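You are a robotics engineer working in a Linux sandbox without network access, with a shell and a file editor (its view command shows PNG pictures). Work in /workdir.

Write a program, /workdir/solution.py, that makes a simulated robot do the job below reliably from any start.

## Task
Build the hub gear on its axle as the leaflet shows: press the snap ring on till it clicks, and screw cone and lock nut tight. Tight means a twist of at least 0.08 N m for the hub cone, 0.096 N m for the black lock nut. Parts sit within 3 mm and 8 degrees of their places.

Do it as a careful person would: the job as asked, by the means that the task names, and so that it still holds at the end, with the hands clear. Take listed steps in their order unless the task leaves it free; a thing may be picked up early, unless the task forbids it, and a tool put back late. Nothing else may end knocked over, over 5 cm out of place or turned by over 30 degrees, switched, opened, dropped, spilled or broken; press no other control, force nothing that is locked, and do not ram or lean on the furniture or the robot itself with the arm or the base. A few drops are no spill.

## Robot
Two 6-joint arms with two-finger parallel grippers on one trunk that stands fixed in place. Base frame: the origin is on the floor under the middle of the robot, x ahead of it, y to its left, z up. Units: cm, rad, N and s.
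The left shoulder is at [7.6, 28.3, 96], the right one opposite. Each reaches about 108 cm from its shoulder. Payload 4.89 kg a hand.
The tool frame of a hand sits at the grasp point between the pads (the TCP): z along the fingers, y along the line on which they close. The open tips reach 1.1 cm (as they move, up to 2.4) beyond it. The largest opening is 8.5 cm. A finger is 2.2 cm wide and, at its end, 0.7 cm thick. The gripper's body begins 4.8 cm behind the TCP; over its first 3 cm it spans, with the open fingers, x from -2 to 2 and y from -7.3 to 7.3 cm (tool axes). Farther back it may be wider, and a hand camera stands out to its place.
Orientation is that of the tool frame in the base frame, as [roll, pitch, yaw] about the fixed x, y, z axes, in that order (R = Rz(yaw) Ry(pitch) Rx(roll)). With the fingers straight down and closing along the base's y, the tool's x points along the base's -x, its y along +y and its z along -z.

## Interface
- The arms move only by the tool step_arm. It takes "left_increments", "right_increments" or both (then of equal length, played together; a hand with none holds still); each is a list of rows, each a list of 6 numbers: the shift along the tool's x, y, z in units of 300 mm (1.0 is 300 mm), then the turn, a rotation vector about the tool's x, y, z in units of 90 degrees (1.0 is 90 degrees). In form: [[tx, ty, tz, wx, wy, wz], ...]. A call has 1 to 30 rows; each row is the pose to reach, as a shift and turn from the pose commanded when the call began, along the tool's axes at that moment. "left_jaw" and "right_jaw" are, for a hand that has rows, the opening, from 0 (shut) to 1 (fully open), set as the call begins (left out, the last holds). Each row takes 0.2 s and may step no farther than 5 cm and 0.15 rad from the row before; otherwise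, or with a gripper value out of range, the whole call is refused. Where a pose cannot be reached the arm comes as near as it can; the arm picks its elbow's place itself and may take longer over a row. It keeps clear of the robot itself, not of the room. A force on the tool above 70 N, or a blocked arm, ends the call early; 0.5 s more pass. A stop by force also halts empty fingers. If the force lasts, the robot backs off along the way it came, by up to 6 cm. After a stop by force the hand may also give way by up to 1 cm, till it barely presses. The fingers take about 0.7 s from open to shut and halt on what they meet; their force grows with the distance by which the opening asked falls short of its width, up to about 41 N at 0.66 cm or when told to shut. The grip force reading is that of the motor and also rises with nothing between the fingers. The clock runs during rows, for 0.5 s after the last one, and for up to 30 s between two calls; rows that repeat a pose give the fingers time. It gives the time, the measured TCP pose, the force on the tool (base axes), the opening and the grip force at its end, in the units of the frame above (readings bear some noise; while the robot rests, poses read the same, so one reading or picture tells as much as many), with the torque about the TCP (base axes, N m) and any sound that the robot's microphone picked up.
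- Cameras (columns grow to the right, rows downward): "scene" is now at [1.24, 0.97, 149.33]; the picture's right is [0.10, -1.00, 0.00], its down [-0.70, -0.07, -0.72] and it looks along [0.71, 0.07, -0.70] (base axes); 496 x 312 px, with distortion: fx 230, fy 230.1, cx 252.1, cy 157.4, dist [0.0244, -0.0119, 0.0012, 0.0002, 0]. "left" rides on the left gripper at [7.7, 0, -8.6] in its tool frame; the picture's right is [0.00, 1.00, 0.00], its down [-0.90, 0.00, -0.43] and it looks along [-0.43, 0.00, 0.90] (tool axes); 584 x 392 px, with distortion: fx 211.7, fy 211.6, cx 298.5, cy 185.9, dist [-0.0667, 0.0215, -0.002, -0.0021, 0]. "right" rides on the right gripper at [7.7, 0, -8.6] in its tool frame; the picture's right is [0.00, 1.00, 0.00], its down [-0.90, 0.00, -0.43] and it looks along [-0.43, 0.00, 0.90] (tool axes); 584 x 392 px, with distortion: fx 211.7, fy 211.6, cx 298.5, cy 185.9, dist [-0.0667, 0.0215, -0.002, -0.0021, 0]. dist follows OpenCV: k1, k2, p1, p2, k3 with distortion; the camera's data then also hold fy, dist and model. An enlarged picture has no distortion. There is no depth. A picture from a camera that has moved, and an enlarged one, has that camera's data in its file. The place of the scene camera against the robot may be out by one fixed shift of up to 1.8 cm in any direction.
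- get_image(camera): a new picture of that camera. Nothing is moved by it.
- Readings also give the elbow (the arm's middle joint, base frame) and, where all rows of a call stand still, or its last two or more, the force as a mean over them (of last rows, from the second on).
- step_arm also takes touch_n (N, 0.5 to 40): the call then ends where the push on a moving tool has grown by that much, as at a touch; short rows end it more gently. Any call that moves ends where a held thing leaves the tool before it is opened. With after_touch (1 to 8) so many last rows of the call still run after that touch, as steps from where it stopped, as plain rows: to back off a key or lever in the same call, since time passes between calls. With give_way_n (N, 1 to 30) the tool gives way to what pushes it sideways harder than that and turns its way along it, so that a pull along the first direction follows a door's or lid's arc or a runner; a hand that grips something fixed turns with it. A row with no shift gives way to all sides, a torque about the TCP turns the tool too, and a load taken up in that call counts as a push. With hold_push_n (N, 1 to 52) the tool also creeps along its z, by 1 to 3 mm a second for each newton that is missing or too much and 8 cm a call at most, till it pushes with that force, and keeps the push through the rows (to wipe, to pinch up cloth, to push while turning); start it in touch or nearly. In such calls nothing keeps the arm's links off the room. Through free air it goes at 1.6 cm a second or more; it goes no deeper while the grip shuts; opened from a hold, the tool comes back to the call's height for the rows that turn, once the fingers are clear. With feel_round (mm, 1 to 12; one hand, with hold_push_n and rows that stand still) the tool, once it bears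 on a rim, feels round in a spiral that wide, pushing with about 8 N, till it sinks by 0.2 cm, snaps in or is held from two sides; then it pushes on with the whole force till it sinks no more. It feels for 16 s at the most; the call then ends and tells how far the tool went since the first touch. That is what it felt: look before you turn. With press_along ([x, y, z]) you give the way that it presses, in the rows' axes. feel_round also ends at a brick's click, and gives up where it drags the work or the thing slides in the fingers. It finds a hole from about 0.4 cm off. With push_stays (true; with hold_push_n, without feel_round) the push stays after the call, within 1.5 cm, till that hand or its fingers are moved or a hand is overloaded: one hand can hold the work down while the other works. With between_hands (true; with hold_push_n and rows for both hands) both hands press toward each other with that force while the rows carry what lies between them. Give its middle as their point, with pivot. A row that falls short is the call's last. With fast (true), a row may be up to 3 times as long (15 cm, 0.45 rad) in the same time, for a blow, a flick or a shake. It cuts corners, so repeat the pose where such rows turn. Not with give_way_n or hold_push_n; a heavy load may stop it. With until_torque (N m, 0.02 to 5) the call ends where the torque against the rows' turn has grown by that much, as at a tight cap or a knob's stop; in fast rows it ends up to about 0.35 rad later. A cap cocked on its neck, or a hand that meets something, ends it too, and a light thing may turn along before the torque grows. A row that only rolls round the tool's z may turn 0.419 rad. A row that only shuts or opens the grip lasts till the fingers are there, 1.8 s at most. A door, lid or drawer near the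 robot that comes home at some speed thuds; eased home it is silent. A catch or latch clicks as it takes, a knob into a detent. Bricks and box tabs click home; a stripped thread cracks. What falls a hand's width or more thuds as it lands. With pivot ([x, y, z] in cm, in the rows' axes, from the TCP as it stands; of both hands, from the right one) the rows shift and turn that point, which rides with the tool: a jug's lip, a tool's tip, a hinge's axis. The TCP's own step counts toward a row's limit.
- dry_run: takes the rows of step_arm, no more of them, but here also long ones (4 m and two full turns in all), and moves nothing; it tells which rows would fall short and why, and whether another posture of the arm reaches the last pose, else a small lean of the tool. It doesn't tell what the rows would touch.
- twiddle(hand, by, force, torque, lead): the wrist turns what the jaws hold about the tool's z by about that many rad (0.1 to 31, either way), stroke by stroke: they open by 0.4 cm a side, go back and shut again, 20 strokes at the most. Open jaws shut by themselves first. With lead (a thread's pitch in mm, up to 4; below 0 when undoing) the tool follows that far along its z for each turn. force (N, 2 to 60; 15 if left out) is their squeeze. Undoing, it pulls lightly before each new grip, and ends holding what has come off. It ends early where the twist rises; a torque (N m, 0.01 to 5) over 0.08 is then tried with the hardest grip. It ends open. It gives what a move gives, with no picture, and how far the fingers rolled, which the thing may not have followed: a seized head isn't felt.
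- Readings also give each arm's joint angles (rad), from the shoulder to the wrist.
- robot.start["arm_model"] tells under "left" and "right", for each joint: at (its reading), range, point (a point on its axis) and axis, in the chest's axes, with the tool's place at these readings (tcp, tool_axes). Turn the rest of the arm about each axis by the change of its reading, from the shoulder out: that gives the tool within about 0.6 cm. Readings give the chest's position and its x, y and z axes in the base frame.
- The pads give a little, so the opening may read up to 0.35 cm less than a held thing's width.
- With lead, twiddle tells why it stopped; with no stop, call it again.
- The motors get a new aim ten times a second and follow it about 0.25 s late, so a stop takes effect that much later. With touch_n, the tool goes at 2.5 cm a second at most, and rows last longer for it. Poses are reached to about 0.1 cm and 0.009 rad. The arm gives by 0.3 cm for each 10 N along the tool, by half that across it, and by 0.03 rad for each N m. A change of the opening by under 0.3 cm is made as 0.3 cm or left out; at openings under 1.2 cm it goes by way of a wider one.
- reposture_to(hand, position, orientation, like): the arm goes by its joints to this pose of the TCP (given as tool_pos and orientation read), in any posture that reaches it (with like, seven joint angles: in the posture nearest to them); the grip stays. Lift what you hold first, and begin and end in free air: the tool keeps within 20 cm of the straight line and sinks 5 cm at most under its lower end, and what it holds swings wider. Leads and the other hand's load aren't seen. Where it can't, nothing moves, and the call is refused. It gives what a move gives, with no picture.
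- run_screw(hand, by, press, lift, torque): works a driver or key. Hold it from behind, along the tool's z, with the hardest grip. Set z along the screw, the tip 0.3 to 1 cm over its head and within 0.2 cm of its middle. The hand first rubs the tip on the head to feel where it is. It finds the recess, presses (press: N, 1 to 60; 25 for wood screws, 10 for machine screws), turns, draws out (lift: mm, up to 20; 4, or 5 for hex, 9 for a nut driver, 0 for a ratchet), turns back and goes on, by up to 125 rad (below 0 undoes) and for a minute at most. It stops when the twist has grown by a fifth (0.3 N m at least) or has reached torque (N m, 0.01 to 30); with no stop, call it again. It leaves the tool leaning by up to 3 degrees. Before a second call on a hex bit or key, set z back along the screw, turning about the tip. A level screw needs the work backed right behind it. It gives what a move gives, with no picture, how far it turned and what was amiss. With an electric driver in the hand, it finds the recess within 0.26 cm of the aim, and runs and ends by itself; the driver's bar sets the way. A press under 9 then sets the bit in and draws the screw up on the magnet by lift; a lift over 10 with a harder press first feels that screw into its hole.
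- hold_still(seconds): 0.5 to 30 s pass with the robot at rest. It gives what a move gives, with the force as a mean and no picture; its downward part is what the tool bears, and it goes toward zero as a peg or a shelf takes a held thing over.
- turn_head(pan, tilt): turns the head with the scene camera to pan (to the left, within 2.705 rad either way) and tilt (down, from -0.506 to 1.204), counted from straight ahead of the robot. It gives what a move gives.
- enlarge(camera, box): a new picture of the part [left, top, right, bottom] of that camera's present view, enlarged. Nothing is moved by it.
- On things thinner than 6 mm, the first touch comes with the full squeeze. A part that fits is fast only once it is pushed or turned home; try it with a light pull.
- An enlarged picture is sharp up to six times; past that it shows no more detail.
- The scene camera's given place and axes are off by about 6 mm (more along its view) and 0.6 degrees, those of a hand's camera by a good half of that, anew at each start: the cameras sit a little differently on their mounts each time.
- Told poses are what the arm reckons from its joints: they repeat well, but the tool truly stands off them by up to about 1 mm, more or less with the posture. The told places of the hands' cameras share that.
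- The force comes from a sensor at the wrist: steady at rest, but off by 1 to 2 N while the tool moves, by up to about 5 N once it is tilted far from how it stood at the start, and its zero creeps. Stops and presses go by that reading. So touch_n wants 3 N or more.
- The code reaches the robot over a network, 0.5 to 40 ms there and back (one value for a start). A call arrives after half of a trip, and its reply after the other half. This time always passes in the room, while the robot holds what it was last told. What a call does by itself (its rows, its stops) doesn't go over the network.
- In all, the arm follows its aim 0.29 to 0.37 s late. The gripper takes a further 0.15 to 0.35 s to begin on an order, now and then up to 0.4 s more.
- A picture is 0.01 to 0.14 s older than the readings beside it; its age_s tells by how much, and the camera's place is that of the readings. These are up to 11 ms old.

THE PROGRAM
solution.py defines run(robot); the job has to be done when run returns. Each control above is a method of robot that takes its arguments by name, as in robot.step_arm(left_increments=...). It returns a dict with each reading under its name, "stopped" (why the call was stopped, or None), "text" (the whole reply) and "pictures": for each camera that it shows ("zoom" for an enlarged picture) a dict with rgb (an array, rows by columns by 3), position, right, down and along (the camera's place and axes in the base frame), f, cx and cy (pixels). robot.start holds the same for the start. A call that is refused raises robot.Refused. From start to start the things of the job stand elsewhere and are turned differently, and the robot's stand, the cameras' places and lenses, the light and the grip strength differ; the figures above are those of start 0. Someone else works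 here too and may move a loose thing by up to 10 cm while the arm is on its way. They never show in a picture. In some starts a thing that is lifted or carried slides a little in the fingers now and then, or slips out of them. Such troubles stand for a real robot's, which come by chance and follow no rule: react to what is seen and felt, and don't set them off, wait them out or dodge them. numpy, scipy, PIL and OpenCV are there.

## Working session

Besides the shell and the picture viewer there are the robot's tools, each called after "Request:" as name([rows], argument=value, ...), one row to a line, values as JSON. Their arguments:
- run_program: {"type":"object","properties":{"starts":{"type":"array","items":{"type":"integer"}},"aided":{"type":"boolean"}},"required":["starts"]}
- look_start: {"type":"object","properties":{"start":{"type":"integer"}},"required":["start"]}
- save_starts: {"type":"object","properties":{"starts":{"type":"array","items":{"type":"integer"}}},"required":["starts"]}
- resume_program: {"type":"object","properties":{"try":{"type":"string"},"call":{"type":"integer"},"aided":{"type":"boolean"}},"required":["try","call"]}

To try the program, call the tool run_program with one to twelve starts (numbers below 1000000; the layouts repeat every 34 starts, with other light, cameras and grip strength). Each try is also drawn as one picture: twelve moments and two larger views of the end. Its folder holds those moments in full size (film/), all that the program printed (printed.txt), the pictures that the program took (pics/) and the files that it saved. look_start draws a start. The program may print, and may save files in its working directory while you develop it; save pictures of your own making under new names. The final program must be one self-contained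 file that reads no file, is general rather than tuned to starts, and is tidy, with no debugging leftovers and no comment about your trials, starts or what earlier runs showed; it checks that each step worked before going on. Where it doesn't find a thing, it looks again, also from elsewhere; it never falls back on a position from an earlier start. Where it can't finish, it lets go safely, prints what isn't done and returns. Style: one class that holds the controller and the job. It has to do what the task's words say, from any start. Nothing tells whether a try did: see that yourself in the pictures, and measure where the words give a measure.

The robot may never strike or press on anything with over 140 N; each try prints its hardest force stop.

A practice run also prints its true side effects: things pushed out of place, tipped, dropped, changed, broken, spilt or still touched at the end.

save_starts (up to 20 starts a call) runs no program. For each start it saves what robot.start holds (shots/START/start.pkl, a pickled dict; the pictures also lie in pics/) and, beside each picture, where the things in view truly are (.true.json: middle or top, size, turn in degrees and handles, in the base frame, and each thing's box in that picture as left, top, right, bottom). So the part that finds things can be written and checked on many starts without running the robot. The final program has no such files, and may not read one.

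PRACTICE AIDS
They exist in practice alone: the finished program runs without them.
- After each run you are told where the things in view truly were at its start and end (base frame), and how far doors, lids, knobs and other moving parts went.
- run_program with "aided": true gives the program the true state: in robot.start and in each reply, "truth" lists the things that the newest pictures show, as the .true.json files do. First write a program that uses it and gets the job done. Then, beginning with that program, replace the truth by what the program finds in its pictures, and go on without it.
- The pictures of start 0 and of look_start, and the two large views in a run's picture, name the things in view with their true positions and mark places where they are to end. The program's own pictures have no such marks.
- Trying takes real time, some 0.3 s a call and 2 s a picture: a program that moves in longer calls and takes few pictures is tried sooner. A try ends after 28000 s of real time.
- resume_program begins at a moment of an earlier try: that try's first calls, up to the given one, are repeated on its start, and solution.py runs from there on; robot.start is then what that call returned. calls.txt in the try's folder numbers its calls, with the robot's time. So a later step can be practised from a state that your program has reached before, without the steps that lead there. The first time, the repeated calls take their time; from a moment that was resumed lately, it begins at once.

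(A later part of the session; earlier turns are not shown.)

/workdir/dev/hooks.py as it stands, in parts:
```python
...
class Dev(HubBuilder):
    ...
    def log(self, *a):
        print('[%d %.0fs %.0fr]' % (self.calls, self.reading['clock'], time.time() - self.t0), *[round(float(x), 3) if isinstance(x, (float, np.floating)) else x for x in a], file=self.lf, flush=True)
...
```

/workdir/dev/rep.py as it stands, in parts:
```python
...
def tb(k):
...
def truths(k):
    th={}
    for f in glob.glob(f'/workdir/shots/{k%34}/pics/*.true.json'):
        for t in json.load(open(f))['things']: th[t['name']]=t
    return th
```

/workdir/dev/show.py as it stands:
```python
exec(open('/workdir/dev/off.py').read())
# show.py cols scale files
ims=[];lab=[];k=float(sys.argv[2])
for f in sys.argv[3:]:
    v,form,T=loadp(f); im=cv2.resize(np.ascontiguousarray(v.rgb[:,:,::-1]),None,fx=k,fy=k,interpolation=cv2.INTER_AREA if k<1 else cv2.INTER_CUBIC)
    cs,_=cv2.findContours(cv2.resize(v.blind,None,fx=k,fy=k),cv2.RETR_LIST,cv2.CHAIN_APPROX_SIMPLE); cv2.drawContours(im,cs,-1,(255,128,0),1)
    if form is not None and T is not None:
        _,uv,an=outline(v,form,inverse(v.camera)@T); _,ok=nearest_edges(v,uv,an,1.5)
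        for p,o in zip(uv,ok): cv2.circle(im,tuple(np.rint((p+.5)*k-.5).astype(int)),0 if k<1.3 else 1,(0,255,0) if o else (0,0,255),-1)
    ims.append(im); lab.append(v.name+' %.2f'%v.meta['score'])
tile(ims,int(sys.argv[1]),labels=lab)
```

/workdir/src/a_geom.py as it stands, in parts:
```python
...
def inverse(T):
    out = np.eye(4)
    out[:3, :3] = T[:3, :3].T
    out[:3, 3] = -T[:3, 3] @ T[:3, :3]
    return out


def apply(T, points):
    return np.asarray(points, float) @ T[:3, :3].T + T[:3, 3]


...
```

```bash
cd /workdir; grep -v "_tile\|stock\|calib" runs/015_start13/log.txt | cut -c1-190 | awk '/turned/{n++; if(n%3)next} /step /{m++; if(m>12 && m%3)next} {print}'
```

```text
[4 6s 4r]    >> get_image ['taken']
[5 6s 6r] 001_board 0.804 [ 0.764 -0.601  0.438]
[7 13s 14r] 002_close 0.86 [-0.599 -1.001 -0.297]
[78 156s 181r] 033_find_hub_cone 0.709 [ 12.182 -30.484  -1.212] 0.0
[78 156s 181r] 034_find_hub_cone 0.709 [ 12.182 -30.484  -1.212] 0.0
[78 156s 181r] 035_find_hub_cone 0.709 [ 12.182 -30.484  -1.212] 0.0
[78 156s 182r] PLAN hub cone right 2.609 lean 23.0 drop 0 gap 0.652 spare 2.447
[80 162s 187r] 036_pre_hub_cone 0.724 [-0.009 -0.024  0.   ]
[82 166s 189r] down [ 0.015  0.033 -0.016] [-0.1 -0.8  1.1]
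[83 168s 190r] grip 1.59 46.0 [-0.3 -0.6  1. ]
[85 170s 192r] tight 0.748 [0.054 0.042 0.002]
[85 170s 194r] 037_held_hub_cone 0.79 [0.043 0.047 0.04 ] [ 0.288 -1.075  0.937] 
[89 186s 213r] tight 0.716 [-0.015 -0.007 -0.001]
[89 186s 213r] 038_held_hub_cone 0.8 [-0.007 -0.017 -0.005] [-0.937 -0.432 -1.031] 
[90 186s 214r] 039_guide_axle 0.798 [-0.     0.027  0.004] 0.0
[92 192s 221r]    >> step_arm ["stopped in row 16 (right hand): the force on the tool changed by as much as was asked; the commanded pose now lies on the row's line, as far along as the tool
[92 192s 221r]   sunk 0.645 0.04 [np.float64(2.950000000000001)] [ 0.025 -0.018] [ 1.1 -0.4  1.8] 
[93 194s 229r]   pushed 0.645 [ 0.027 -0.015] [-0.1 -0.6  7.3] 
[100 212s 245r] 040_after_hub_cone 0.627 [ 0.056 -0.025  0.536] [-0.928 -1.283  0.259] 
[100 212s 245r] 041_after_hub_cone 0.627 [ 0.056 -0.025  0.536] [-0.928 -1.283  0.259] 
[100 212s 245r] STATE hub cone
[106 234s 261r] gripped 1 z 10.530 yaw 2.202 [0.1 0.2 2.6] [-0.04, -0.01, -0.02] 1.59 45.9 
[109 240s 287r] turned z 10.490 yaw -0.320 [-5.1  2.3  4.6] [0.02, -0.05, 0.01] 1.59 45.8 
[112 247s 314r] turned z 10.470 yaw -2.835 [-5.6  3.9  3.2] [0.09, -0.03, 0.01] 1.59 45.7 
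[114 249s 319r] 042_stroke 0
[118 263s 331r] gripped 1 z 10.410 yaw 2.398 [1.4 1.1 1.1] [0.05, -0.06, -0.02] 1.59 45.9 
[121 269s 354r] turned z 10.360 yaw -0.119 [-2.5  3.4  3.8] [0.01, 0.01, 0.02] 1.59 46.1 
[124 275s 376r] turned z 10.340 yaw -2.640 [4.3 3.6 5. ] [0.09, -0.1, 0.01] 1.59 46.0 
[126 276s 380r] 043_stroke 0
[130 290s 402r] gripped 1 z 10.380 yaw 2.595 [1.1 1.9 0.6] [0.06, -0.01, 0.0] 1.85 45.6 
[133 297s 423r] turned z 10.420 yaw 0.076 [5.7 1.8 4.2] [0.11, -0.21, 0.0] 1.85 45.8 
[136 303s 445r] turned z 10.320 yaw -2.442 [ 3.4 -5.4  3.8] [-0.13, -0.13, 0.01] 1.85 46.0 
[138 305s 449r] 044_stroke 0
[142 317s 460r] gripped 1 z 10.360 yaw 1.747 [0.6 0.3 0.3] [-0.03, 0.01, 0.0] 1.81 45.8 
[145 323s 480r] turned z 10.340 yaw -0.770 [ 2.8 -1.9  4.5] [0.03, -0.18, 0.01] 1.81 45.9 
[149 328s 500r] 045_stroke 0
[153 343s 513r] gripped 1 z 10.220 yaw 2.784 [-1.8 -2.3  0.7] [-0.06, -0.04, -0.02] 1.59 46.3 
[154 344s 519r] turned z 10.190 yaw 1.945 [-0.2 -0.7  4. ] [0.02, 0.0, 0.01] 1.59 45.8 
[157 350s 539r] turned z 10.160 yaw -0.576 [ 5.6 -2.   3.8] [0.11, -0.15, 0.01] 1.59 46.1 
[161 357s 564r] 046_stroke 0
[165 369s 574r] gripped 1 z 10.170 yaw 1.939 [-4.2 -0.3  2.8] [0.0, -0.02, 0.0] 1.59 45.9 
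[166 371s 582r] turned z 10.150 yaw 1.096 [-4.1  0.1  4.7] [-0.02, -0.01, 0.01] 1.59 45.8 
[169 377s 604r] turned z 10.150 yaw -1.421 [-6.4 -0.1  3.9] [-0.01, 0.3, 0.0] 1.59 45.9 
[172 380s 615r] 047_stroke 0
[173 381s 617r] step z 9.980 yaw -2.296 [-0.3 -0.1  0.7] [0.01, -0.06, 0.0] 2.59 0.0 
[174 382s 620r] step z 9.980 yaw -2.325 [-0.4  0.5  0.5] [-0.07, -0.06, 0.0] 2.59 0.1 
[175 383s 621r] step z 9.980 yaw -2.353 [-0.3  0.2  0.5] [-0.02, -0.05, 0.0] 2.59 0.0 
[176 384s 621r] step z 9.990 yaw -2.383 [ 0.  -0.1  0.3] [0.02, -0.01, 0.0] 2.59 0.0 
[177 385s 622r] step z 9.990 yaw -2.411 [ 0.   0.1 -0.2] [-0.01, -0.01, -0.01] 2.59 0.1 
[178 386s 622r] step z 10.000 yaw -2.440 [-0.1  0.3 -0.2] [-0.04, -0.03, -0.01] 2.59 0.1 
[179 387s 623r] step z 10.000 yaw -2.477 [-0.3 -0.3 -0.1] [0.02, -0.04, -0.01] 2.59 0.1 
[180 388s 625r] step z 9.930 yaw -2.503 [-0.2  0.   0.7] [0.03, -0.02, -0.02] 2.59 0.0 
[181 389s 627r] step z 9.930 yaw -2.535 [-0.2  0.3  0.4] [-0.02, -0.04, -0.01] 2.59 0.1 
[182 390s 627r] step z 9.930 yaw -2.561 [0.2 0.1 0.3] [-0.01, 0.03, -0.01] 2.59 0.0 
[183 391s 628r] step z 9.940 yaw -2.592 [-0.3 -0.1  0.2] [0.04, -0.05, -0.02] 2.59 0.1 
[184 392s 628r] step z 9.940 yaw -2.624 [0.  0.1 0. ] [0.0, -0.02, 0.0] 2.59 0.0 
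[187 395s 630r] step z 9.950 yaw -2.716 [-0.2  0.1  0.1] [-0.01, -0.03, -0.01] 2.59 0.1 
[190 398s 632r] step z 9.960 yaw -2.802 [0.1 0.2 0.3] [-0.01, 0.01, -0.01] 2.59 0.0 
[193 401s 633r] step z 9.970 yaw -2.894 [ 0.1  0.  -0.2] [0.01, 0.0, 0.0] 2.59 0.0 
[196 404s 635r] step z 9.980 yaw -2.983 [ 0.3  0.1 -0.1] [-0.01, 0.03, 0.0] 2.59 0.1 
[199 407s 637r] step z 9.990 yaw -3.077 [-0.2  0.4  0.3] [-0.03, -0.03, -0.02] 2.59 0.0 
[202 410s 639r] step z 9.920 yaw 3.121 [-0.2  0.   0.2] [0.01, -0.03, -0.01] 2.59 0.0 
[203 411s 639r] open z 9.920 yaw 3.121 [-0.2 -0.3  0.2] [0.04, -0.03, -0.02] 2.59 0.0 
[208 417s 644r] 048_after_hub_cone 0.669 [-0.077  0.042  0.053] [ 0.    0.   -7.54] 
[208 417s 644r] 049_after_hub_cone 0.669 [-0.077  0.042  0.053] [ 0.    0.   -7.54] 
[208 417s 644r] PLAN lock washer left 0.023 lean 0.0 drop 0 gap 0.39 spare 9.671
[211 427s 649r] 050_pre_lock_washer 0.82 [-0.002  0.023  0.   ]
[213 430s 651r] down [-0.046 -0.022  0.04 ] [-0.3  0.1  0.4]
[214 432s 654r] grip 2.0 46.0 [-0.1  0.3  0.6]
[216 434s 658r] tight 0.845 [-0.005 -0.029 -0.001]
[216 434s 658r] 051_held_lock_washer 0.838 [-0.01  -0.03   0.005] [-0.123  0.259 -0.   ] TRUE [-11.49 -22.89] z [4.4 4.6] yaw 0 tilt 0
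[218 439s 666r] tight 0.817 [ 0.041 -0.013  0.006]
[218 439s 666r] 052_held_lock_washer 0.821 [-0.    -0.011  0.058] [-0.007 -0.006  0.   ] TRUE [ 2.95 -0.27] z [14.5 14.7] yaw 22 tilt 0
[219 439s 667r] 053_guide_axle 0.833 [-0.036 -0.011  0.011] 0.0
[221 444s 673r]   sunk 0.163 0.04 [np.float64(1.5500000000000007)] [-0.033  0.033] [-0.7  0.1  3.6] TRUE [-0.04  0.04] z [11.5 11.7] yaw 22 tilt 0
[227 450s 678r] 054_after_lock_washer 0.524 [-0.027 -0.003  0.126] [0. 0. 0.] TRUE [-0.04  0.04] z [11.5 11.7] yaw 22 tilt 0
[227 450s 678r] 055_after_lock_washer 0.524 [-0.027 -0.003  0.126] [0. 0. 0.] TRUE [-0.04  0.04] z [11.5 11.7] yaw 22 tilt 0
[227 450s 678r] STATE lock washer
[227 450s 678r] PLAN lock nut left 0.151 lean 0.0 drop 0.1 gap 0.25 spare 5.062
[229 456s 682r] 056_pre_lock_nut 0.785 [-0.013 -0.018  0.   ]
[231 460s 684r] down [ 0.003 -0.026  0.02 ] [-0.4 -0.3  0.2]
[232 461s 687r] grip 1.59 46.0 [-0.2 -0.4  0.6]
[234 464s 690r] tight 0.75 [ 0.012 -0.067  0.001]
[234 464s 690r] 057_held_lock_nut 0.75 [ 0.011 -0.064  0.003] [ 0.389 -0.159  0.243] 
[236 469s 697r] tight 0.847 [-0.001  0.002 -0.002]
[236 469s 697r] 058_held_lock_nut 0.894 [ 0.022  0.    -0.028] [-0.189 -0.504  0.565] 
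[237 469s 698r] 059_guide_axle 0.804 [ 0.001 -0.002  0.011] 0.0
[239 474s 704r]    >> step_arm ["stopped in row 13 (left hand): the force on the tool changed by as much as was asked; the commanded pose now lies on the row's line, as far along as the tool
[239 474s 704r]   sunk 0.555 0.14 [np.float64(1.3499999999999996)] [ 0.024 -0.021] [-0.4  0.   0.2] 
[240 476s 710r]   pushed 0.555 [ 0.014 -0.021] [-2.   0.4  7.5] 
[246 483s 718r] 060_after_lock_nut 0.715 [-0.003 -0.014  0.587] [ 0.089  0.344 -0.379] 
[246 483s 718r] 061_after_lock_nut 0.715 [-0.003 -0.014  0.587] [ 0.089  0.344 -0.379] 
[246 483s 718r] STATE lock nut
[249 493s 726r] gripped 1 z 12.100 yaw 2.193 [0.3 0.6 0.4] [0.02, -0.09, -0.03] 1.59 45.6 
[251 498s 742r] turned z 12.070 yaw 0.512 [-2.1  2.8  4.4] [0.03, -0.06, 0.0] 1.59 45.3 
[254 504s 765r] turned z 12.020 yaw -2.011 [1.7 1.1 3.4] [0.03, -0.08, 0.0] 1.59 45.9 
[257 507s 776r] 062_stroke 0
[261 521s 786r] gripped 1 z 11.980 yaw 2.390 [0.  0.4 0. ] [0.06, -0.11, -0.04] 1.59 46.1 
[263 526s 803r] turned z 11.930 yaw 0.711 [1.9 3.1 3.3] [0.0, -0.03, -0.01] 1.59 46.1 
[266 531s 823r] turned z 11.920 yaw -1.816 [ 2.8 -1.5  3. ] [0.01, -0.07, 0.0] 1.59 45.6 
[269 535s 833r] 063_stroke 0
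[273 549s 843r] gripped 1 z 11.790 yaw 2.578 [-0.7 -0.3  0.2] [0.04, -0.07, -0.03] 1.59 45.8 
[275 553s 859r] turned z 11.760 yaw 0.905 [-1.2  0.2  3.6] [0.09, 0.01, 0.01] 1.59 45.9 
[278 559s 880r] turned z 11.740 yaw -1.616 [1.  0.4 3.1] [0.05, -0.09, -0.02] 1.59 46.0 
[281 563s 893r] 064_stroke 0
[285 577s 903r] gripped 1 z 11.620 yaw 2.777 [0.4 0.5 0. ] [0.09, -0.08, -0.02] 1.59 45.7 
[287 581s 918r] turned z 11.600 yaw 1.100 [-0.3  0.4  3.8] [0.05, 0.01, -0.01] 1.59 45.7 
[290 587s 939r] turned z 11.570 yaw -1.426 [-0.8  0.4  4.5] [0.05, -0.01, 0.01] 1.59 45.9 
[293 590s 950r] 065_stroke 0
[297 603s 960r] gripped 1 z 11.510 yaw 1.925 [-0.7 -0.5  1.2] [0.06, -0.01, -0.04] 1.59 46.2 
[298 605s 971r]    >> step_arm ['stopped in row 6 (left hand): the torque grew by the amount asked; the commanded pose is now the measured one']
[301 608s 986r] step z 11.500 yaw 1.044 [ 0.  -0.2  0. ] [0.06, 0.0, -0.01] 1.59 46.0 
[304 612s 998r] step z 11.500 yaw 0.953 [-0.5 -0.2  0. ] [0.05, -0.06, 0.0] 1.59 46.0 
[307 614s 1010r] step z 11.500 yaw 0.864 [-0.3  0.   0.2] [0.02, -0.04, 0.01] 1.59 45.8 
[310 618s 1022r] step z 11.500 yaw 0.773 [-0.3 -0.6 -0.1] [0.1, -0.04, 0.0] 1.59 45.5 
[313 620s 1034r] step z 11.500 yaw 0.684 [-0.4 -0.2 -0.2] [0.06, -0.06, 0.0] 1.59 45.8 
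[316 624s 1048r] step z 11.500 yaw 0.594 [-0.1  0.  -0.2] [0.01, 0.0, 0.0] 1.59 46.1 
[319 627s 1063r] step z 11.500 yaw 0.505 [-0.1 -0.3 -0.1] [0.06, -0.01, -0.02] 1.59 45.5 
[322 630s 1078r] step z 11.500 yaw 0.412 [ 0.   0.  -0.2] [0.02, 0.01, 0.0] 1.59 45.1 
[325 633s 1092r] step z 11.490 yaw 0.325 [ 0.2  0.  -0.1] [0.01, 0.01, -0.02] 1.59 46.2 
[328 636s 1104r] step z 11.490 yaw 0.234 [-0.7 -0.1  0.4] [0.04, -0.09, 0.01] 1.59 45.8 
[329 637s 1106r] open z 11.490 yaw 0.234 [-0.5 -0.2  0. ] [0.04, -0.07, -0.02] 2.59 0.1 
[334 642s 1111r] 066_after_lock_nut 0.8 [-0.012 -0.036  0.294] [-0.792  0.665  0.539] 
[334 642s 1111r] 067_after_lock_nut 0.8 [-0.012 -0.036  0.294] [-0.792  0.665  0.539] 
```

```bash
cd /workdir; for k in 12 15 18; do echo == $k; grep -v "_tile\|stock\|calib\|find_\|tight\|_board\|_close\|taken" runs/015_start$k/log.txt | sed 's/; the commanded.*//' | cut -c1-170 | awk '/turned/{n++; if(n%6)next} /step /{m++; if(m>10 && m%3)next} /PLAN/{m=0} {print}' | tail -n +5; done
```

```text
== 12
[143 266s 285r] down [ 0.009 -0.015 -0.08 ] [ 0.4 -1.  -0.4]
[144 267s 286r] grip 1.59 39.0 [ 0.6 -0.9 -0.1]
[146 270s 289r] 043_held_hub_cone 0.697 [ 0.018  0.1   -0.037] [ 0.656 -0.017  2.182] 
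[149 281s 301r] 044_held_hub_cone 0.789 [-0.073 -0.044 -0.047] [ 0.204 -0.521 -0.531] 
[150 281s 302r] 045_guide_axle 0.83 [ 0.057 -0.004  0.005] 0.0
[152 286s 308r]    >> step_arm ["stopped in row 16 (right hand): the force on the tool changed by as much as was asked
[152 286s 308r]   sunk 0.576 0.04 [np.float64(2.950000000000001)] [-0.003  0.016] [ 0.2 -1.8 -0.8] 
[153 288s 314r]    >> step_arm ["stopped in row 7 (right hand): the force on the tool changed by as much as was asked
[153 288s 314r]   pushed 0.579 [-0.005  0.011] [ 0.8 -2.  -0.3] 
[159 300s 324r] 046_after_hub_cone 0.641 [-0.02   0.016  0.646] [-0.083  0.758 -0.217] 
[159 300s 324r] 047_after_hub_cone 0.641 [-0.02   0.016  0.646] [-0.083  0.758 -0.217] 
[159 300s 324r] STATE hub cone
[162 306s 329r] gripped 0 z 10.608 yaw 0.815 [-1.1  0.  -0.5] [0.06, -0.06, 0.0] 1.59 39.2 
[163 326s 374r]    >> twiddle ['fingers rolled: 6.283', 'strokes: 3']
[163 326s 374r] twiddled z 10.548 yaw -2.327 [ 0.1 -0.2 -0.3] [0.02, 0.01, 0.0] 2.52 0.1 
[164 326s 375r] 048_tw 0
[165 354s 428r]    >> twiddle ['fingers rolled: 6.283', 'strokes: 3']
[165 354s 428r] twiddled z 10.408 yaw -2.325 [-0.2  0.2 -0.4] [-0.04, -0.04, -0.01] 2.52 0.2 
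[166 354s 429r] 049_tw 0
[167 382s 485r]    >> twiddle ['fingers rolled: 6.283', 'strokes: 3']
[167 382s 485r] twiddled z 10.339 yaw -2.323 [-0.2  0.3 -0.5] [-0.05, -0.03, 0.0] 2.52 0.1 
[168 382s 486r] 050_tw 0
[169 410s 547r]    >> twiddle ['fingers rolled: 6.283', 'strokes: 3']
[169 410s 547r] twiddled z 10.329 yaw -2.325 [-0.2  0.  -0.6] [-0.01, -0.02, -0.02] 2.52 0.0 
[170 410s 548r] 051_tw 0
[171 438s 605r]    >> twiddle ['fingers rolled: 6.283', 'strokes: 3']
[171 438s 605r] twiddled z 10.189 yaw -2.321 [-0.6  0.2 -0.3] [-0.03, -0.08, -0.01] 2.52 0.1 
[172 438s 605r] 052_tw 0
[173 440s 608r] gripped z 10.199 yaw -2.321 [-0.8 -0.3  0.1] [0.04, -0.12, 0.0] 1.59 38.8 
[174 441s 611r] step z 10.198 yaw -2.349 [-0.8 -2.8 -0.4] [0.08, 0.1, 0.01] 1.59 39.0 
[175 442s 614r] step z 10.198 yaw -2.377 [-1.7 -3.4 -0.3] [0.06, -0.1, 0.02] 1.59 38.5 
[176 443s 618r] step z 10.188 yaw -2.409 [-0.2 -0.3 -0.5] [-0.01, -0.03, 0.02] 1.59 39.0 
[177 444s 621r] step z 10.188 yaw -2.446 [-1.3 -2.7 -0.3] [-0.01, -0.06, 0.02] 1.59 38.6 
[178 445s 623r] step z 10.188 yaw -2.472 [-1.8 -2.8 -0.6] [-0.01, -0.11, 0.02] 1.59 38.9 
[179 446s 627r] step z 10.188 yaw -2.502 [-0.2 -0.6 -0.3] [0.03, -0.02, 0.02] 1.59 38.7 
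[180 447s 630r] step z 10.188 yaw -2.533 [-0.4 -0.6 -0.2] [0.03, -0.05, 0.03] 1.59 38.8 
[181 448s 633r] step z 10.188 yaw -2.559 [-1.3 -2.8 -0.5] [-0.02, -0.05, 0.02] 1.59 38.9 
[182 449s 636r] step z 10.188 yaw -2.591 [-0.6 -0.5 -0.2] [0.01, -0.08, 0.01] 1.59 38.7 
[183 450s 639r] step z 10.188 yaw -2.620 [ 2.3 -0.4 -0.5] [-0.01, -0.15, 0.02] 1.59 39.0 
[185 452s 645r] step z 10.188 yaw -2.678 [-1.4 -2.9 -0.4] [-0.04, -0.07, 0.02] 1.59 38.5 
[188 455s 654r] step z 10.188 yaw -2.768 [-1.3 -2.7 -0.2] [-0.02, -0.06, 0.03] 1.59 39.3 
[191 459s 666r] step z 10.188 yaw -2.856 [ 2.1 -2.5 -1. ] [-0.01, -0.07, 0.03] 1.59 38.9 
[194 463s 677r]    >> step_arm ['right hand out of reach, approached as far as the arm can: row 1 (row 1: joint 6 at its end (1 is at the shoulder); short by 0.3 cm and 0
[194 463s 677r] step z 10.239 yaw -2.856 [-2.3  5.8  0.2] [0.13, -0.05, 0.02] 1.59 39.1 
[195 464s 679r]    >> step_arm ['right hand out of reach, approached as far as the arm can: row 1 (row 1: joint 6 at its end (1 is at the shoulder); short by 0.3 cm and 0
[195 464s 680r] Traceback (most recent call last):
  File "solution.py", line 1543, in run
    yaw -= .03; s.follow(h, [tool(yaw, z)] * 2); s.log('step', *st())
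                ~~~~~~~~^^^^^^^^^^^^^^^^^^^^^^^
  File "solution.py", line 812, in follow
    reply = self.order("step_arm", **options)
  File "solution.py", line 1468, in order
    r = super().order(control, **a); self.calls += 1
  File "solution.py", line 798, in order
    reply = getattr(self.robot, control)(**arguments)
           ~~~~~~~~~~~~^^
Refused: row 1 steps farther than a row can; nothing moved

== 15
[85 176s 226r] 037_held_hub_cone 0.8 [ 0.273  0.004 -0.377] [ 0.22  -3.499 -0.129] 
[87 181s 231r] 038_held_hub_cone 0.651 [ 0.05  -0.012 -0.036] [-0.234 -0.234 -0.718] 
[88 181s 232r] 039_guide_axle 0.843 [-0.043  0.019  0.006] 0.0
[90 186s 238r]    >> step_arm ["stopped in row 12 (left hand): the force on the tool changed by as much as was asked
[90 186s 238r]   sunk 2.58 0.04 [np.float64(2.950000000000001)] [ 0.059 -0.028] [-0.6 -0.1  1.5] 
[91 188s 246r]    >> step_arm ["stopped in row 8 (left hand): the force on the tool changed by as much as was asked
[91 188s 246r]   pushed 2.57 [ 0.059 -0.038] [-0.2  0.2  0.9] 
[92 188s 247r] 040_stuck 0
[94 191s 253r]    >> step_arm ["stopped in row 9 (left hand): the force on the tool changed by as much as was asked
[94 191s 253r]   sunk 2.57 0.04 [np.float64(2.950000000000001)] [ 0.039 -0.028] [ 0.1 -0.1  1.3] 
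[95 193s 260r]    >> step_arm ["stopped in row 8 (left hand): the force on the tool changed by as much as was asked
[95 193s 260r]   pushed 2.57 [ 0.049 -0.028] [ 0.2 -0.1  1.3] 
[96 193s 261r] 041_stuck 0
[99 196s 266r] 042_held_hub_cone 0.73 [-0.032 -0.017  0.037] [-0.244  0.021 -0.255] 
[100 196s 267r] 043_guide_axle 0.827 [ 0.003 -0.032  0.005] 0.0
[102 201s 273r]    >> step_arm ["stopped in row 12 (left hand): the force on the tool changed by as much as was asked
[102 201s 273r]   sunk 2.509 0.04 [np.float64(2.950000000000001)] [ 0.137 -0.003] [ 1.6 -0.3  0. ] 
[103 203s 281r]    >> step_arm ["stopped in row 8 (left hand): the force on the tool changed by as much as was asked
[103 203s 281r]   pushed 2.409 [ 0.195 -0.03 ] [ 0.9 -0.5 -0.2] 
[109 210s 288r] 044_after_hub_cone 0.625 [0.036 0.021 0.578] [-0.802 -0.427  0.08 ] 
[109 210s 288r] 045_after_hub_cone 0.625 [0.036 0.021 0.578] [-0.802 -0.427  0.08 ] 
[109 210s 288r] STATE hub cone
[112 217s 295r] gripped 0 z 10.549 yaw -0.018 [ 0.2 -0.7  0.2] [-0.09, 0.03, 0.0] 1.6 40.8 
[113 246s 360r]    >> twiddle ['fingers rolled: 6.283', 'strokes: 4']
[113 246s 360r] twiddled z 10.400 yaw -0.016 [ 0.3  0.  -0.4] [0.0, 0.04, -0.02] 2.52 0.0 
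[114 246s 361r] 046_tw 0
[115 275s 421r]    >> twiddle ['fingers rolled: 6.283', 'strokes: 4']
[115 275s 421r] twiddled z 10.340 yaw -0.016 [ 0.3  0.4 -0.4] [-0.04, 0.03, -0.03] 2.52 0.2 
[116 275s 422r] 047_tw 0
[117 304s 485r]    >> twiddle ['fingers rolled: 6.283', 'strokes: 4']
[117 304s 485r] twiddled z 10.310 yaw -0.004 [ 0.1  0.3 -0.6] [-0.05, 0.03, -0.01] 2.52 0.1 
[118 304s 485r] 048_tw 0
[119 334s 550r]    >> twiddle ['fingers rolled: 6.283', 'strokes: 4']
[119 334s 550r] twiddled z 10.261 yaw -0.005 [ 0.2 -0.1 -0.1] [0.03, 0.05, -0.01] 2.52 0.1 
[120 334s 550r] 049_tw 0
[121 363s 614r]    >> twiddle ['fingers rolled: 6.283', 'strokes: 4']
[121 363s 614r] twiddled z 10.141 yaw -0.005 [ 0.1  0.1 -0.2] [0.0, 0.03, 0.0] 2.52 0.2 
[122 363s 614r] 050_tw 0
[123 364s 618r] gripped z 10.141 yaw -0.005 [ 0.1  0.  -0.2] [0.02, 0.0, -0.01] 1.6 40.6 
[124 365s 621r] step z 10.139 yaw -0.032 [0.2 0.6 0.2] [0.15, -0.02, -0.01] 1.6 41.7 
[125 366s 625r] step z 10.139 yaw -0.063 [-0.3  0.4  0. ] [-0.03, -0.05, -0.01] 1.6 40.4 
[126 367s 629r] step z 10.139 yaw -0.091 [ 0.   0.1 -0.2] [-0.02, 0.0, 0.0] 1.6 41.1 
[127 368s 632r] step z 10.139 yaw -0.119 [0.3 0.  0. ] [0.0, 0.04, 0.01] 1.6 40.8 
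[128 369s 636r] step z 10.159 yaw -0.154 [-0.2  0.  -0.4] [0.02, -0.02, 0.0] 1.6 40.9 
[129 370s 639r] step z 10.149 yaw -0.180 [ 0.   0.1 -0.4] [-0.01, 0.02, -0.01] 1.6 40.9 
[130 371s 642r] step z 10.149 yaw -0.210 [-0.1 -0.1 -0.1] [0.0, 0.0, 0.01] 1.6 41.1 
[131 372s 646r] step z 10.149 yaw -0.245 [ 0.2  0.1 -0.4] [-0.03, 0.03, 0.0] 1.6 41.0 
[132 373s 649r] step z 10.149 yaw -0.271 [ 0.1 -0.2  0. ] [0.01, 0.02, 0.01] 1.6 40.8 
[133 374s 652r] step z 10.149 yaw -0.299 [-0.3  0.1 -0.1] [-0.03, -0.03, 0.0] 1.6 41.0 
[135 376s 659r] step z 10.149 yaw -0.360 [-0.6  0.3 -0.5] [-0.04, -0.08, 0.01] 1.6 41.0 
[138 380s 668r] step z 10.149 yaw -0.454 [-0.1 -0.3 -0.4] [0.03, -0.02, 0.01] 1.6 40.8 
[141 383s 678r] step z 10.149 yaw -0.547 [ 0.   0.1 -0.2] [-0.03, 0.01, 0.0] 1.6 41.3 
[144 386s 688r] step z 10.149 yaw -0.629 [ 0.2  0.  -0.5] [0.01, 0.05, 0.02] 1.6 41.1 
[147 389s 697r] step z 10.149 yaw -0.721 [ 0.   0.1 -0.6] [-0.01, 0.01, 0.01] 1.6 41.2 
[150 392s 707r] step z 10.149 yaw -0.808 [-0.2  0.3 -0.5] [-0.03, -0.02, 0.02] 1.6 40.9 
[153 395s 717r] step z 10.139 yaw -0.899 [-0.4  0.2 -0.3] [-0.03, -0.05, 0.0] 1.6 40.6 
[154 396s 719r] open z 10.149 yaw -0.908 [-0.1  0.2 -0.4] [-0.01, -0.01, -0.01] 2.58 0.0 
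[159 401s 723r] 051_after_hub_cone 0.668 [-0.038  0.019  0.005] [0.    0.    0.446] 
[159 401s 723r] 052_after_hub_cone 0.668 [-0.038  0.019  0.005] [0.    0.    0.446] 
[159 401s 723r] PLAN lock washer left 0.025 lean 0.0 drop 0 gap 0.39 spare 7.096
[161 408s 727r] 053_pre_lock_washer 0.833 [-0.045  0.012  0.   ]
[163 412s 729r] down [0.035 0.019 0.03 ] [0.3 0.1 0. ]
[164 413s 732r] grip 2.01 40.8 [0.2 0.2 0. ]
[166 415s 736r] 054_held_lock_washer 0.867 [-0.018  0.027  0.004] [0.108 0.222 0.   ] TRUE [-11.42 -23.1 ] z [4.4 4.6] yaw -0 tilt 0
[168 421s 744r] 055_held_lock_washer 0.881 [-0.014 -0.016  0.018] [-0.095  0.083  0.   ] TRUE [ 3.09 -0.05] z [14.5 14.7] yaw 22 tilt 0
[169 421s 744r] 056_guide_axle 0.815 [-0.011  0.021  0.009] 0.0
[171 426s 750r]   sunk 0.053 0.04 [np.float64(1.5500000000000007)] [ 0.023 -0.035] [0.3 0.  1.2] TRUE [ 0.1 -0.1] z [11.4 11.6] yaw 22 tilt 0
[177 434s 757r] 057_after_lock_washer 0.736 [-0.019  0.024  0.111] [0. 0. 0.] TRUE [ 0.1 -0.1] z [11.4 11.6] yaw 22 tilt 0
[177 434s 757r] 058_after_lock_washer 0.736 [-0.019  0.024  0.111] [0. 0. 0.] TRUE [ 0.1 -0.1] z [11.4 11.6] yaw 22 tilt 0
[177 434s 757r] STATE lock washer
[177 434s 757r] PLAN lock nut left 0.153 lean 0.0 drop 0.1 gap 0.25 spare 2.506
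[179 438s 760r] 059_pre_lock_nut 0.789 [-0.089  0.049  0.   ]
[181 442s 762r] down [-0.037  0.013 -0.009] [ 0.   0.3 -0.2]
[182 444s 766r] grip 1.6 41.0 [-0.2  0.2  0.2]
[184 446s 769r] 060_held_lock_nut 0.718 [ 0.065  0.011 -0.036] [ 0.116 -0.165 -0.074] 
[186 451s 775r] 061_held_lock_nut 0.8 [-0.045 -0.011  0.026] [0.353 1.436 0.797] 
[187 451s 776r] 062_guide_axle 0.833 [0.019 0.005 0.009] 0.0
[189 456s 783r]    >> step_arm ["stopped in row 14 (left hand): the force on the tool changed by as much as was asked
[189 456s 783r]   sunk 0.591 0.14 [np.float64(1.3499999999999996)] [-0.007 -0.01 ] [0.3 0.6 0.5] 
[190 458s 790r]   pushed 0.591 [-0.007 -0.01 ] [-1.   0.9  7.4] 
[196 465s 798r] 063_after_lock_nut 0.847 [ 0.011 -0.004  0.566] [ 0.205  0.235 -0.657] 
[196 465s 798r] 064_after_lock_nut 0.847 [ 0.011 -0.004  0.566] [ 0.205  0.235 -0.657] 
[196 465s 798r] STATE lock nut
[199 472s 805r] gripped 0 z 12.099 yaw -0.028 [ 0.3 -0.9 -0.1] [-0.08, 0.05, -0.02] 1.6 41.0 
[200 500s 868r]    >> twiddle ['fingers rolled: 6.283', 'strokes: 4']
[200 500s 868r] twiddled z 12.019 yaw -0.021 [ 0.3  0.6 -0.4] [-0.09, 0.03, -0.02] 2.52 0.1 
[201 500s 869r] 065_tw 0
[202 530s 937r]    >> twiddle ['fingers rolled: 6.283', 'strokes: 4']
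[202 530s 937r] twiddled z 11.980 yaw -0.019 [ 0.2  0.2 -0.2] [-0.02, 0.04, 0.0] 2.52 0.1 
[203 530s 938r] 066_tw 0
[204 559s 1004r]    >> twiddle ['fingers rolled: 6.283', 'strokes: 4']
[204 559s 1004r] twiddled z 11.960 yaw -0.016 [ 0.4  0.2 -0.5] [-0.02, 0.04, -0.01] 2.52 0.1 
[205 559s 1005r] 067_tw 0
[206 588s 1072r]    >> twiddle ['fingers rolled: 6.283', 'strokes: 4']
[206 588s 1072r] twiddled z 11.780 yaw -0.007 [ 0.   0.2 -0.3] [-0.02, 0.0, -0.01] 2.52 0.0 
[207 588s 1072r] 068_tw 0
[208 618s 1137r]    >> twiddle ['fingers rolled: 6.283', 'strokes: 4']
[208 618s 1137r] twiddled z 11.640 yaw -0.009 [ 0.8  0.1 -0.3] [-0.01, 0.12, -0.02] 2.52 0.0 
[209 618s 1138r] 069_tw 0
[210 619s 1141r] gripped z 11.640 yaw -0.009 [ 0.8  0.1 -0.3] [-0.01, 0.11, -0.01] 1.6 40.9 
[211 620s 1145r] step z 11.639 yaw -0.037 [ 0.1 -0.2 -0.4] [-0.01, 0.21, 0.01] 1.6 40.4 
[212 621s 1149r] step z 11.639 yaw -0.065 [-3.   0.5 -0.5] [-0.01, 0.12, 0.0] 1.6 40.7 
[213 622s 1153r] step z 11.639 yaw -0.091 [-3.5  0.6 -0.3] [0.01, 0.07, 0.0] 1.6 40.9 
[214 623s 1156r] step z 11.639 yaw -0.126 [-2.8  0.3 -0.2] [0.07, 0.13, 0.0] 1.6 40.8 
[215 624s 1159r] step z 11.639 yaw -0.154 [-3.3  0.3 -0.4] [0.05, 0.07, 0.01] 1.6 40.8 
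[216 625s 1163r] step z 11.639 yaw -0.182 [-3.3  0.2 -0.3] [0.02, 0.09, 0.02] 1.6 41.0 
[217 626s 1166r] step z 11.629 yaw -0.217 [-2.6  0.  -0.4] [0.06, 0.14, -0.01] 1.6 41.1 
[218 627s 1169r] step z 11.639 yaw -0.243 [-3.3  0.2 -0.4] [0.04, 0.05, 0.01] 1.6 40.6 
[219 628s 1173r] step z 11.629 yaw -0.273 [-1.   0.  -0.6] [0.02, 0.11, 0.0] 1.6 41.2 
[220 629s 1176r] step z 11.639 yaw -0.308 [-3.1  0.1 -0.5] [0.04, 0.1, 0.01] 1.6 40.5 
[222 631s 1183r] step z 11.639 yaw -0.365 [-3.   0.3 -0.3] [0.0, 0.07, 0.01] 1.6 41.0 
[225 634s 1195r] step z 11.629 yaw -0.454 [-0.8  0.2 -0.6] [-0.02, 0.01, 0.01] 1.6 40.7 
[228 637s 1207r] step z 11.629 yaw -0.549 [-2.8  0.2 -0.3] [0.04, 0.08, 0.03] 1.6 41.3 
[231 640s 1220r] step z 11.629 yaw -0.632 [ 0.5  0.  -0.4] [0.02, 0.08, 0.02] 1.6 41.0 
[234 644s 1232r] step z 11.629 yaw -0.723 [ 0.3 -0.1 -0.7] [0.0, 0.06, 0.0] 1.6 41.3 
[237 647s 1244r] step z 11.619 yaw -0.815 [ 0.6  0.1 -0.3] [-0.01, 0.1, 0.01] 1.6 41.1 
[240 650s 1257r] step z 11.619 yaw -0.904 [ 0.2  0.1 -0.3] [0.0, 0.03, 0.01] 1.6 40.6 
[241 651s 1260r] open z 11.629 yaw -0.905 [ 0.3 -0.2 -0.2] [0.04, 0.06, -0.01] 2.58 0.0 
[246 656s 1265r] 070_after_lock_nut 0.802 [ 0.011  0.    -0.032] [0.    0.    0.684] 
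[246 656s 1265r] 071_after_lock_nut 0.802 [ 0.011  0.    -0.032] [0.    0.    0.684] 
== 18
[152 285s 297r] candidate [-13.   -45.75] 0.767
[158 296s 304r] candidate [ 0.95 25.05] 0.416
[165 311s 314r] Traceback (most recent call last):
  File "solution.py", line 1514, in run
    h = s.mount_part(p, p.name in LOOSE); s.built.append(p.name); s.snapshot(p.name)
  File "solution.py", line 1389, in mount_part
    self.find(part)
    ~~~~~~~~~^^^^^^
  File "solution.py", line 1151, in find
    raise RuntimeError(f"the {part.name} is not to be found")
RuntimeError: the hub cone is not to be found
```

```bash
cd /workdir; cat > dev/lg.sh <<'EOF'
#!/bin/bash
# lg.sh rundir  -> compact log
grep -v "_tile\|calib\|tight\|_board\|_close\|taken\|~~~\|\^^^\|^  File\|^    " $1/log.txt | sed -E 's/; the commanded.*//; s/np.float64\(([0-9]\.[0-9]{0,2})[0-9]*\)/\1/g; s/the force on the tool changed by as much as was asked/touch/; s/ +/ /g; s/\[ /[/g; s/^\[([0-9]+) [0-9]+s [0-9]+r\]/\1/; s/(\.[0-9]{2})[0-9]+/\1/g' | cut -c1-${2:-160}
EOF
chmod +x dev/lg.sh; for k in 5 14 19 16; do echo == $k; dev/lg.sh runs/015_start$k | grep -v "step z\|stock" | tail -14; done; echo == 18;  dev/lg.sh runs/015_start18 | uniq -f2; echo == 12;  dev/lg.sh runs/015_start12 | uniq -f2| head -18; grep -h "stock" runs/015_start*/log.txt | awk '{for(i=5;i<=8;i++) if($i ~ /^0\./){printf "%s ",$i; break}} NR%6==0{print ""}'
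```

```text
== 5
159 045_pre_lock_washer 0.83 [-0.03 0.03 0. ]
161 down [0.00 0.00 0.02] [0. 0.4 0.7]
162 grip 1.95 38.9 [-0.4 0. 1. ]
164 046_held_lock_washer 0.84 [-0.01 0.04 0.07] [-0.12 -0.00 0. ] TRUE [-11.44 -22.86] z [4.5 4.7] yaw -0 tilt 0
166 047_held_lock_washer 0.86 [0.00 -0.05 0.00] [-0.11 0.40 -0. ] TRUE [2.99 -0.4 ] z [14.4 14.7] yaw 22 tilt 0
167 048_guide_axle 0.75 [0.03 0.05 0.00] 0.0
169 >> step_arm ["stopped in row 14 (left hand): touch
169 sunk 0.47 0.04 [1.55] [-0.01 -0.00] [-0.4 0.7 1.5] TRUE [0.02 0.02] z [11.8 12. ] yaw 22 tilt 0
170 pushed 0.46 [-0.03 0.02] [-1.4 -2. 9.5] TRUE [0.02 0.02] z [11.8 12. ] yaw 22 tilt 0
176 049_after_lock_washer 0.76 [-0.04 0.03 0.42] [-0.44 -0.03 0.00] TRUE [0.02 0.02] z [11.8 12. ] yaw 22 tilt 0
176 050_after_lock_washer 0.76 [-0.04 0.03 0.42] [-0.44 -0.03 0.00] TRUE [0.02 0.02] z [11.8 12. ] yaw 22 tilt 0
176 Traceback (most recent call last):
RuntimeError: the lock washer does not sit right

== 14
149 045_pre_lock_washer 0.78 [0.01 -0.00 0. ]
151 down [-0.07 -0. 0.00] [-0.8 0.3 0.9]
152 grip 2.0 44.6 [-0.6 0.2 0.9]
154 046_held_lock_washer 0.83 [-0.02 -0.02 -0.01] [-0.16 0.14 -0. ] TRUE [-11.4 -22.84] z [4.4 4.6] yaw -1 tilt 0
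156 047_held_lock_washer 0.78 [0.00 0. 0.01] [-0.11 -0.04 0. ] TRUE [0.95 1.25] z [14.5 14.7] yaw 22 tilt 0
157 048_guide_axle 0.69 [-0.03 -0.01 0.00] 0.0
159 >> step_arm ["stopped in row 15 (left hand): touch
159 sunk 0.50 0.14 [1.55] [0.03 0.03] [-1.4 -0.2 1.4] TRUE [0.04 0.14] z [11.9 12.1] yaw 22 tilt 0
160 pushed 0.49 [-0.02 0.03] [-1.5 -0.1 7.5] TRUE [0.04 0.14] z [11.9 12.1] yaw 22 tilt 0
166 049_after_lock_washer 0.63 [-0.01 0.04 0.48] [-2.22 -2.19 -0.00] TRUE [-0.06 0.15] z [11.9 12.1] yaw 22 tilt 0
166 050_after_lock_washer 0.63 [-0.01 0.04 0.48] [-2.22 -2.19 -0.00] TRUE [-0.06 0.15] z [11.9 12.1] yaw 22 tilt 0
166 Traceback (most recent call last):
RuntimeError: the lock washer does not sit right

== 19
119 049_stuck 0
121 >> step_arm ['right hand out of reach, approached as far as the arm can: row 3 (row 3: joint 3 at its end (1 is at the shoulder); short by 1.2 cm and 0.0 ra
121 sunk 4.75 0.04 [2.95] [-0.92 -0.48] [0.3 0.7 -0.2] 
122 >> step_arm ['right hand out of reach, approached as far as the arm can: row 4 (row 4: joint 3 at its end (1 is at the shoulder); short by 0.8 cm and 0.0 ra
122 pushed 4.66 [-0.83 -0.38] [0.5 -0.2 0. ] 
123 050_stuck 0
125 >> step_arm ['right hand out of reach, approached as far as the arm can: row 4 (row 4: joint 3 at its end (1 is at the shoulder); short by 1.2 cm and 0.0 ra
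125 sunk 5.29 0.04 [2.95] [-0.97 -0.45] [0.5 0.8 0.3] 
126 >> step_arm ['right hand out of reach, approached as far as the arm can: row 4 (row 4: joint 3 at its end (1 is at the shoulder); short by 0.8 cm and 0.0 ra
126 pushed 5.23 [-0.81 -0.39] [-0.3 0.6 -0.2] 
127 051_stuck 0
128 Traceback (most recent call last):
RuntimeError: the hub cone does not go on

== 16
301 067_stroke 0
305 gripped 1 z 11.89 yaw 1.59 [-3.7 0.9 0.6] [-0.13, 0.08, 0.02] 1.6 50.5 
306 turned z 11.85 yaw 0.74 [-4.6 1. 3.2] [-0.17, 0.19, 0.03] 1.6 50.7 
307 turned z 11.90 yaw -0.09 [-5.8 -1.8 2.7] [-0.2, 0.21, 0.02] 1.6 51.3 
308 turned z 11.89 yaw -0.93 [-6. -2.5 3.1] [-0.19, 0.33, 0.01] 1.6 51.0 
309 turned z 11.85 yaw -1.77 [-4.8 -3.8 3.1] [-0.22, 0.34, 0.02] 1.6 51.2 
310 turned z 11.88 yaw -2.61 [-6.7 -3.2 3.8] [-0.22, 0.23, 0.02] 1.6 50.6 
312 068_stroke 0
336 >> step_arm ['left hand out of reach, approached as far as the arm can: row 1 (row 1: joint 6 at its end (1 is at the shoulder); short by 0.3 cm and 0.08 ra
337 >> step_arm ['left hand out of reach, approached as far as the arm can: row 1 (row 1: joint 6 at its end (1 is at the shoulder); short by 0.3 cm and 0.10 ra
338 >> step_arm ['left hand out of reach, approached as far as the arm can: row 1 (row 1: joint 6 at its end (1 is at the shoulder); short by 0.4 cm and 0.14 ra
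338 Traceback (most recent call last):
Refused: row 1 steps farther than a row can; nothing moved

== 18
69 stock planet carrier 0.75 (array([-13.52, 0.12, 0.01]), 0.0)
69 stock gear ring 0.74 (array([-13.75, -8.17, 1.34]), np.float64(78.52))
69 stock ball ring 0.72 (array([3.28 , -10.33, 0.10]), 6.17)
69 stock driver 0.88 (array([7.45, -28.08, 0.06]), 0.0)
69 stock hub cone 0.45 (array([-1.57, -31.66, 1.14]), np.float64(84.93))
69 stock clutch spring 0.74 (array([11.46, 27.89, -1.04]), np.float64(8.53e-07))
69 STATE stock
77 033_find_hub_cone 0.16 [-2.85 -31.80 1.10] 90.05
89 candidate [-12.85 -41.55] 0.61
95 036_find_hub_cone 0.13 [-13.76 -41.48 0.75] 96.13
95 candidate [-12.85 -48. ] 0.59
101 039_find_hub_cone 0.14 [-13.76 -46.53 0.72] 96.32
101 candidate [-12.85 -44.1 ] 0.58
107 042_find_hub_cone 0.13 [-13.74 -44.24 0.72] 95.98
145 candidate [-15.4 -40.8] 0.82
152 045_find_hub_cone 0.11 [-17.57 -40.84 -0.10] 99.23
152 candidate [-13. -45.75] 0.76
158 048_find_hub_cone 0.11 [-11.37 -45.57 0.89 ] 104.39
158 candidate [0.95 25.05] 0.41
165 051_find_hub_cone 0.12 [1.50 25.44 1.36] 90.55
165 Traceback (most recent call last):
RuntimeError: the hub cone is not to be found

== 12
69 stock planet carrier 0.69 (array([3.51 , 10.78, 0.04]), 0.0)
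69 stock gear ring 0.83 (array([11.67, 29.64, -1.22]), 0.0)
69 stock ball ring 0.68 (array([3.17, -10.41, 0.04]), 0.0)
69 stock driver 0.76 (array([8.02, -30.51, -0.24]), np.float64(34.27))
69 stock hub cone 0.43 (array([-15.73 , -38.95, -0.08]), np.float64(79.38))
69 stock clutch spring 0.80 (array([-9.57, 32.58, -1.08]), 6.83)
69 STATE stock
77 033_find_hub_cone 0.16 [-15.41 -39.28 -0.20] 103.89
89 candidate [-10.6 -33.3] 0.48
95 036_find_hub_cone 0.38 [-9.81 -32.48 -0.30] 65.64
132 candidate [-9.4 -33.45] 0.53
139 039_find_hub_cone 0.44 [-9.82 -32.49 -0.29] 64.57
139 PLAN hub cone right 4.22 lean 55.0 drop 0 gap 0.41 spare 14.47
141 042_pre_hub_cone 0.62 [0.03 0.02 0. ]
143 down [0.00 -0.01 -0.08 ] [0.4 -1. -0.4]
144 grip 1.59 39.0 [0.6 -0.9 -0.1]
146 043_held_hub_cone 0.69 [0.01 0.1 -0.03] [0.65 -0.01 2.18] 
149 044_held_hub_cone 0.78 [-0.07 -0.04 -0.04] [0.20 -0.52 -0.53] 
0.726 0.82 0.685 0.779 0.798 0.759 
0.693 0.836 0.685 0.762 0.433 
0.804 0.728 0.745 0.666 0.85 
0.885 0.775 0.608 0.791 0.744 
0.793 0.62 0.787 0.696 0.728 
0.769 0.787 0.881 0.768 0.743 
0.696 0.647 0.851 0.763 0.793 
0.702 0.824 0.739 0.888 0.868 0.723 
0.754 0.748 0.721 0.881 0.457 
0.746 0.651 0.695 0.715 0.825 
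0.934 0.804 0.729 0.818 0.739 
0.877 0.825 0.803 
```

```bash
cd /workdir; python3 dev/show.py 3 0.8 runs/015_start12/0{39,40,41}_*.pkl runs/015_start18/0{33,34,35}_*.pkl; python3 - <<'EOF'
exec(open('/workdir/dev/rep.py').read())
for k in range(20):
    t=truths(k); B=tb(k)
    print(k,[(n.split()[-1],apply(inverse(B),t[n]['centre']).round(1).tolist(),t[n]['tilt']) for n in ('hub cone','clutch spring') if n in t])
EOF
for k in 5 14; do dev/lg.sh runs/015_start$k | grep -B2 -A6 "torque grew" | head -12; done; dev/lg.sh runs/015_start19 | grep -A8 PLAN
```

```text
0 [('spring', [-15.8, 25.7, -0.5], 0)]
1 [('spring', [-8.1, 1.9, 0.7], 0)]
2 [('spring', [-0.7, 21.0, 0.7], 0)]
3 [('spring', [-11.5, 2.9, 0.7], 0)]
4 [('spring', [-13.1, 26.3, 0.7], 0)]
5 [('spring', [-0.7, 29.3, 0.7], 0)]
6 [('spring', [8.5, 26.8, -0.5], 90)]
7 [('spring', [-14.6, 18.4, -0.5], 0)]
8 [('spring', [1.8, 23.0, 0.7], 0)]
9 [('spring', [-5.3, 32.5, -0.5], 0)]
10 [('spring', [-10.2, 32.7, -0.5], 0)]
11 [('spring', [-4.6, 32.5, -0.5], 0)]
12 [('spring', [-9.8, 32.4, -0.5], 0)]
13 [('spring', [-7.4, 15.6, 0.7], 0)]
14 [('spring', [-13.0, 12.0, 0.7], 0)]
15 [('spring', [8.9, 24.0, -0.5], 0)]
16 [('spring', [-14.6, 10.4, -0.5], 0)]
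17 [('spring', [-11.7, 27.7, 0.7], 0)]
18 [('spring', [11.5, 27.9, -0.5], 0)]
19 [('spring', [-10.7, 0.6, 0.7], 0)]
119 turned z 10.39 yaw 1.56 [0.1 -0.1 3.7] [-0.02, 0.09, 0.01] 1.59 38.5 
120 turned z 10.37 yaw 0.72 [-3.4 -0.1 4.4] [-0.09, 0.08, 0.01] 1.59 39.1 
121 >> step_arm ['stopped in row 12 (left hand): the torque grew by the amount asked
121 turned z 10.36 yaw 0.31 [0.1 -0.4 0.4] [-0.04, -0.05, -0.02] 1.59 38.9 
122 step z 10.36 yaw 0.28 [-0.3 0. 0.1] [-0.01, -0.03, -0.01] 1.59 38.8 
123 step z 10.36 yaw 0.26 [0. -0.2 0.3] [0.02, 0.0, 0.0] 1.59 39.0 
124 step z 10.36 yaw 0.22 [0.2 -0.4 0.4] [0.05, 0.04, 0.01] 1.59 38.1 
125 step z 10.36 yaw 0.20 [0.2 0.3 0.6] [-0.04, 0.03, 0.0] 1.59 38.7 
126 step z 10.36 yaw 0.17 [-0.3 0.3 0.2] [-0.05, -0.04, 0.01] 1.59 38.4 
106 042_stroke 0
109 gripped 2 z 10.53 yaw 0.30 [0.6 -1.1 0.7] [-0.15, 0.02, 0.0] 1.59 44.8 
110 >> step_arm ['stopped in row 16 (left hand): the torque grew by the amount asked
110 turned z 10.52 yaw -0.26 [1.3 -0.6 1.7] [-0.02, 0.02, 0.0] 1.59 45.2 
111 step z 10.52 yaw -0.28 [0.8 -0.8 1.4] [0.03, 0.01, 0.05] 1.59 44.6 
112 step z 10.52 yaw -0.32 [0.3 0. 0.4] [-0.06, -0.1, 0.04] 1.59 44.6 
113 step z 10.52 yaw -0.34 [-0.9 -0.4 1. ] [0.05, -0.17, 0.04] 1.59 44.8 
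114 step z 10.52 yaw -0.38 [-1. 0.4 0.8] [-0.06, -0.14, 0.04] 1.59 44.6 
115 step z 10.52 yaw -0.40 [-0.9 0.4 0.8] [-0.04, -0.1, 0.05] 1.59 45.0 
77 PLAN hub cone right 0.11 lean 0.0 drop 0 gap 0.72 spare 1.29
79 036_pre_hub_cone 0.68 [0.02 -0.00 0. ]
81 down [-0.02 -0.01 0.02] [0.6 0.5 0.5]
82 grip 1.6 47.6 [0.6 0.6 0.6]
84 037_held_hub_cone 0.70 [0.19 -0.02 -0.22] [0.21 -4.16 -0.76] 
86 038_held_hub_cone 0.69 [0.04 0.01 -0.15] [-0.65 -0.95 1.97] 
87 039_guide_axle 0.79 [0.00 0.01 0.00] 0.0
88 >> step_arm ['right hand out of reach, approached as far as the arm can: row 3 (row 3: joint 3 at its end (1 is at the shoulder); short by 0.8 cm and 0.0 rad
89 >> step_arm ['right hand out of reach, approached as far as the arm can: row 3 (row 3: joint 3 at its end (1 is at the shoulder); short by 0.7 cm and 0.0 rad
```

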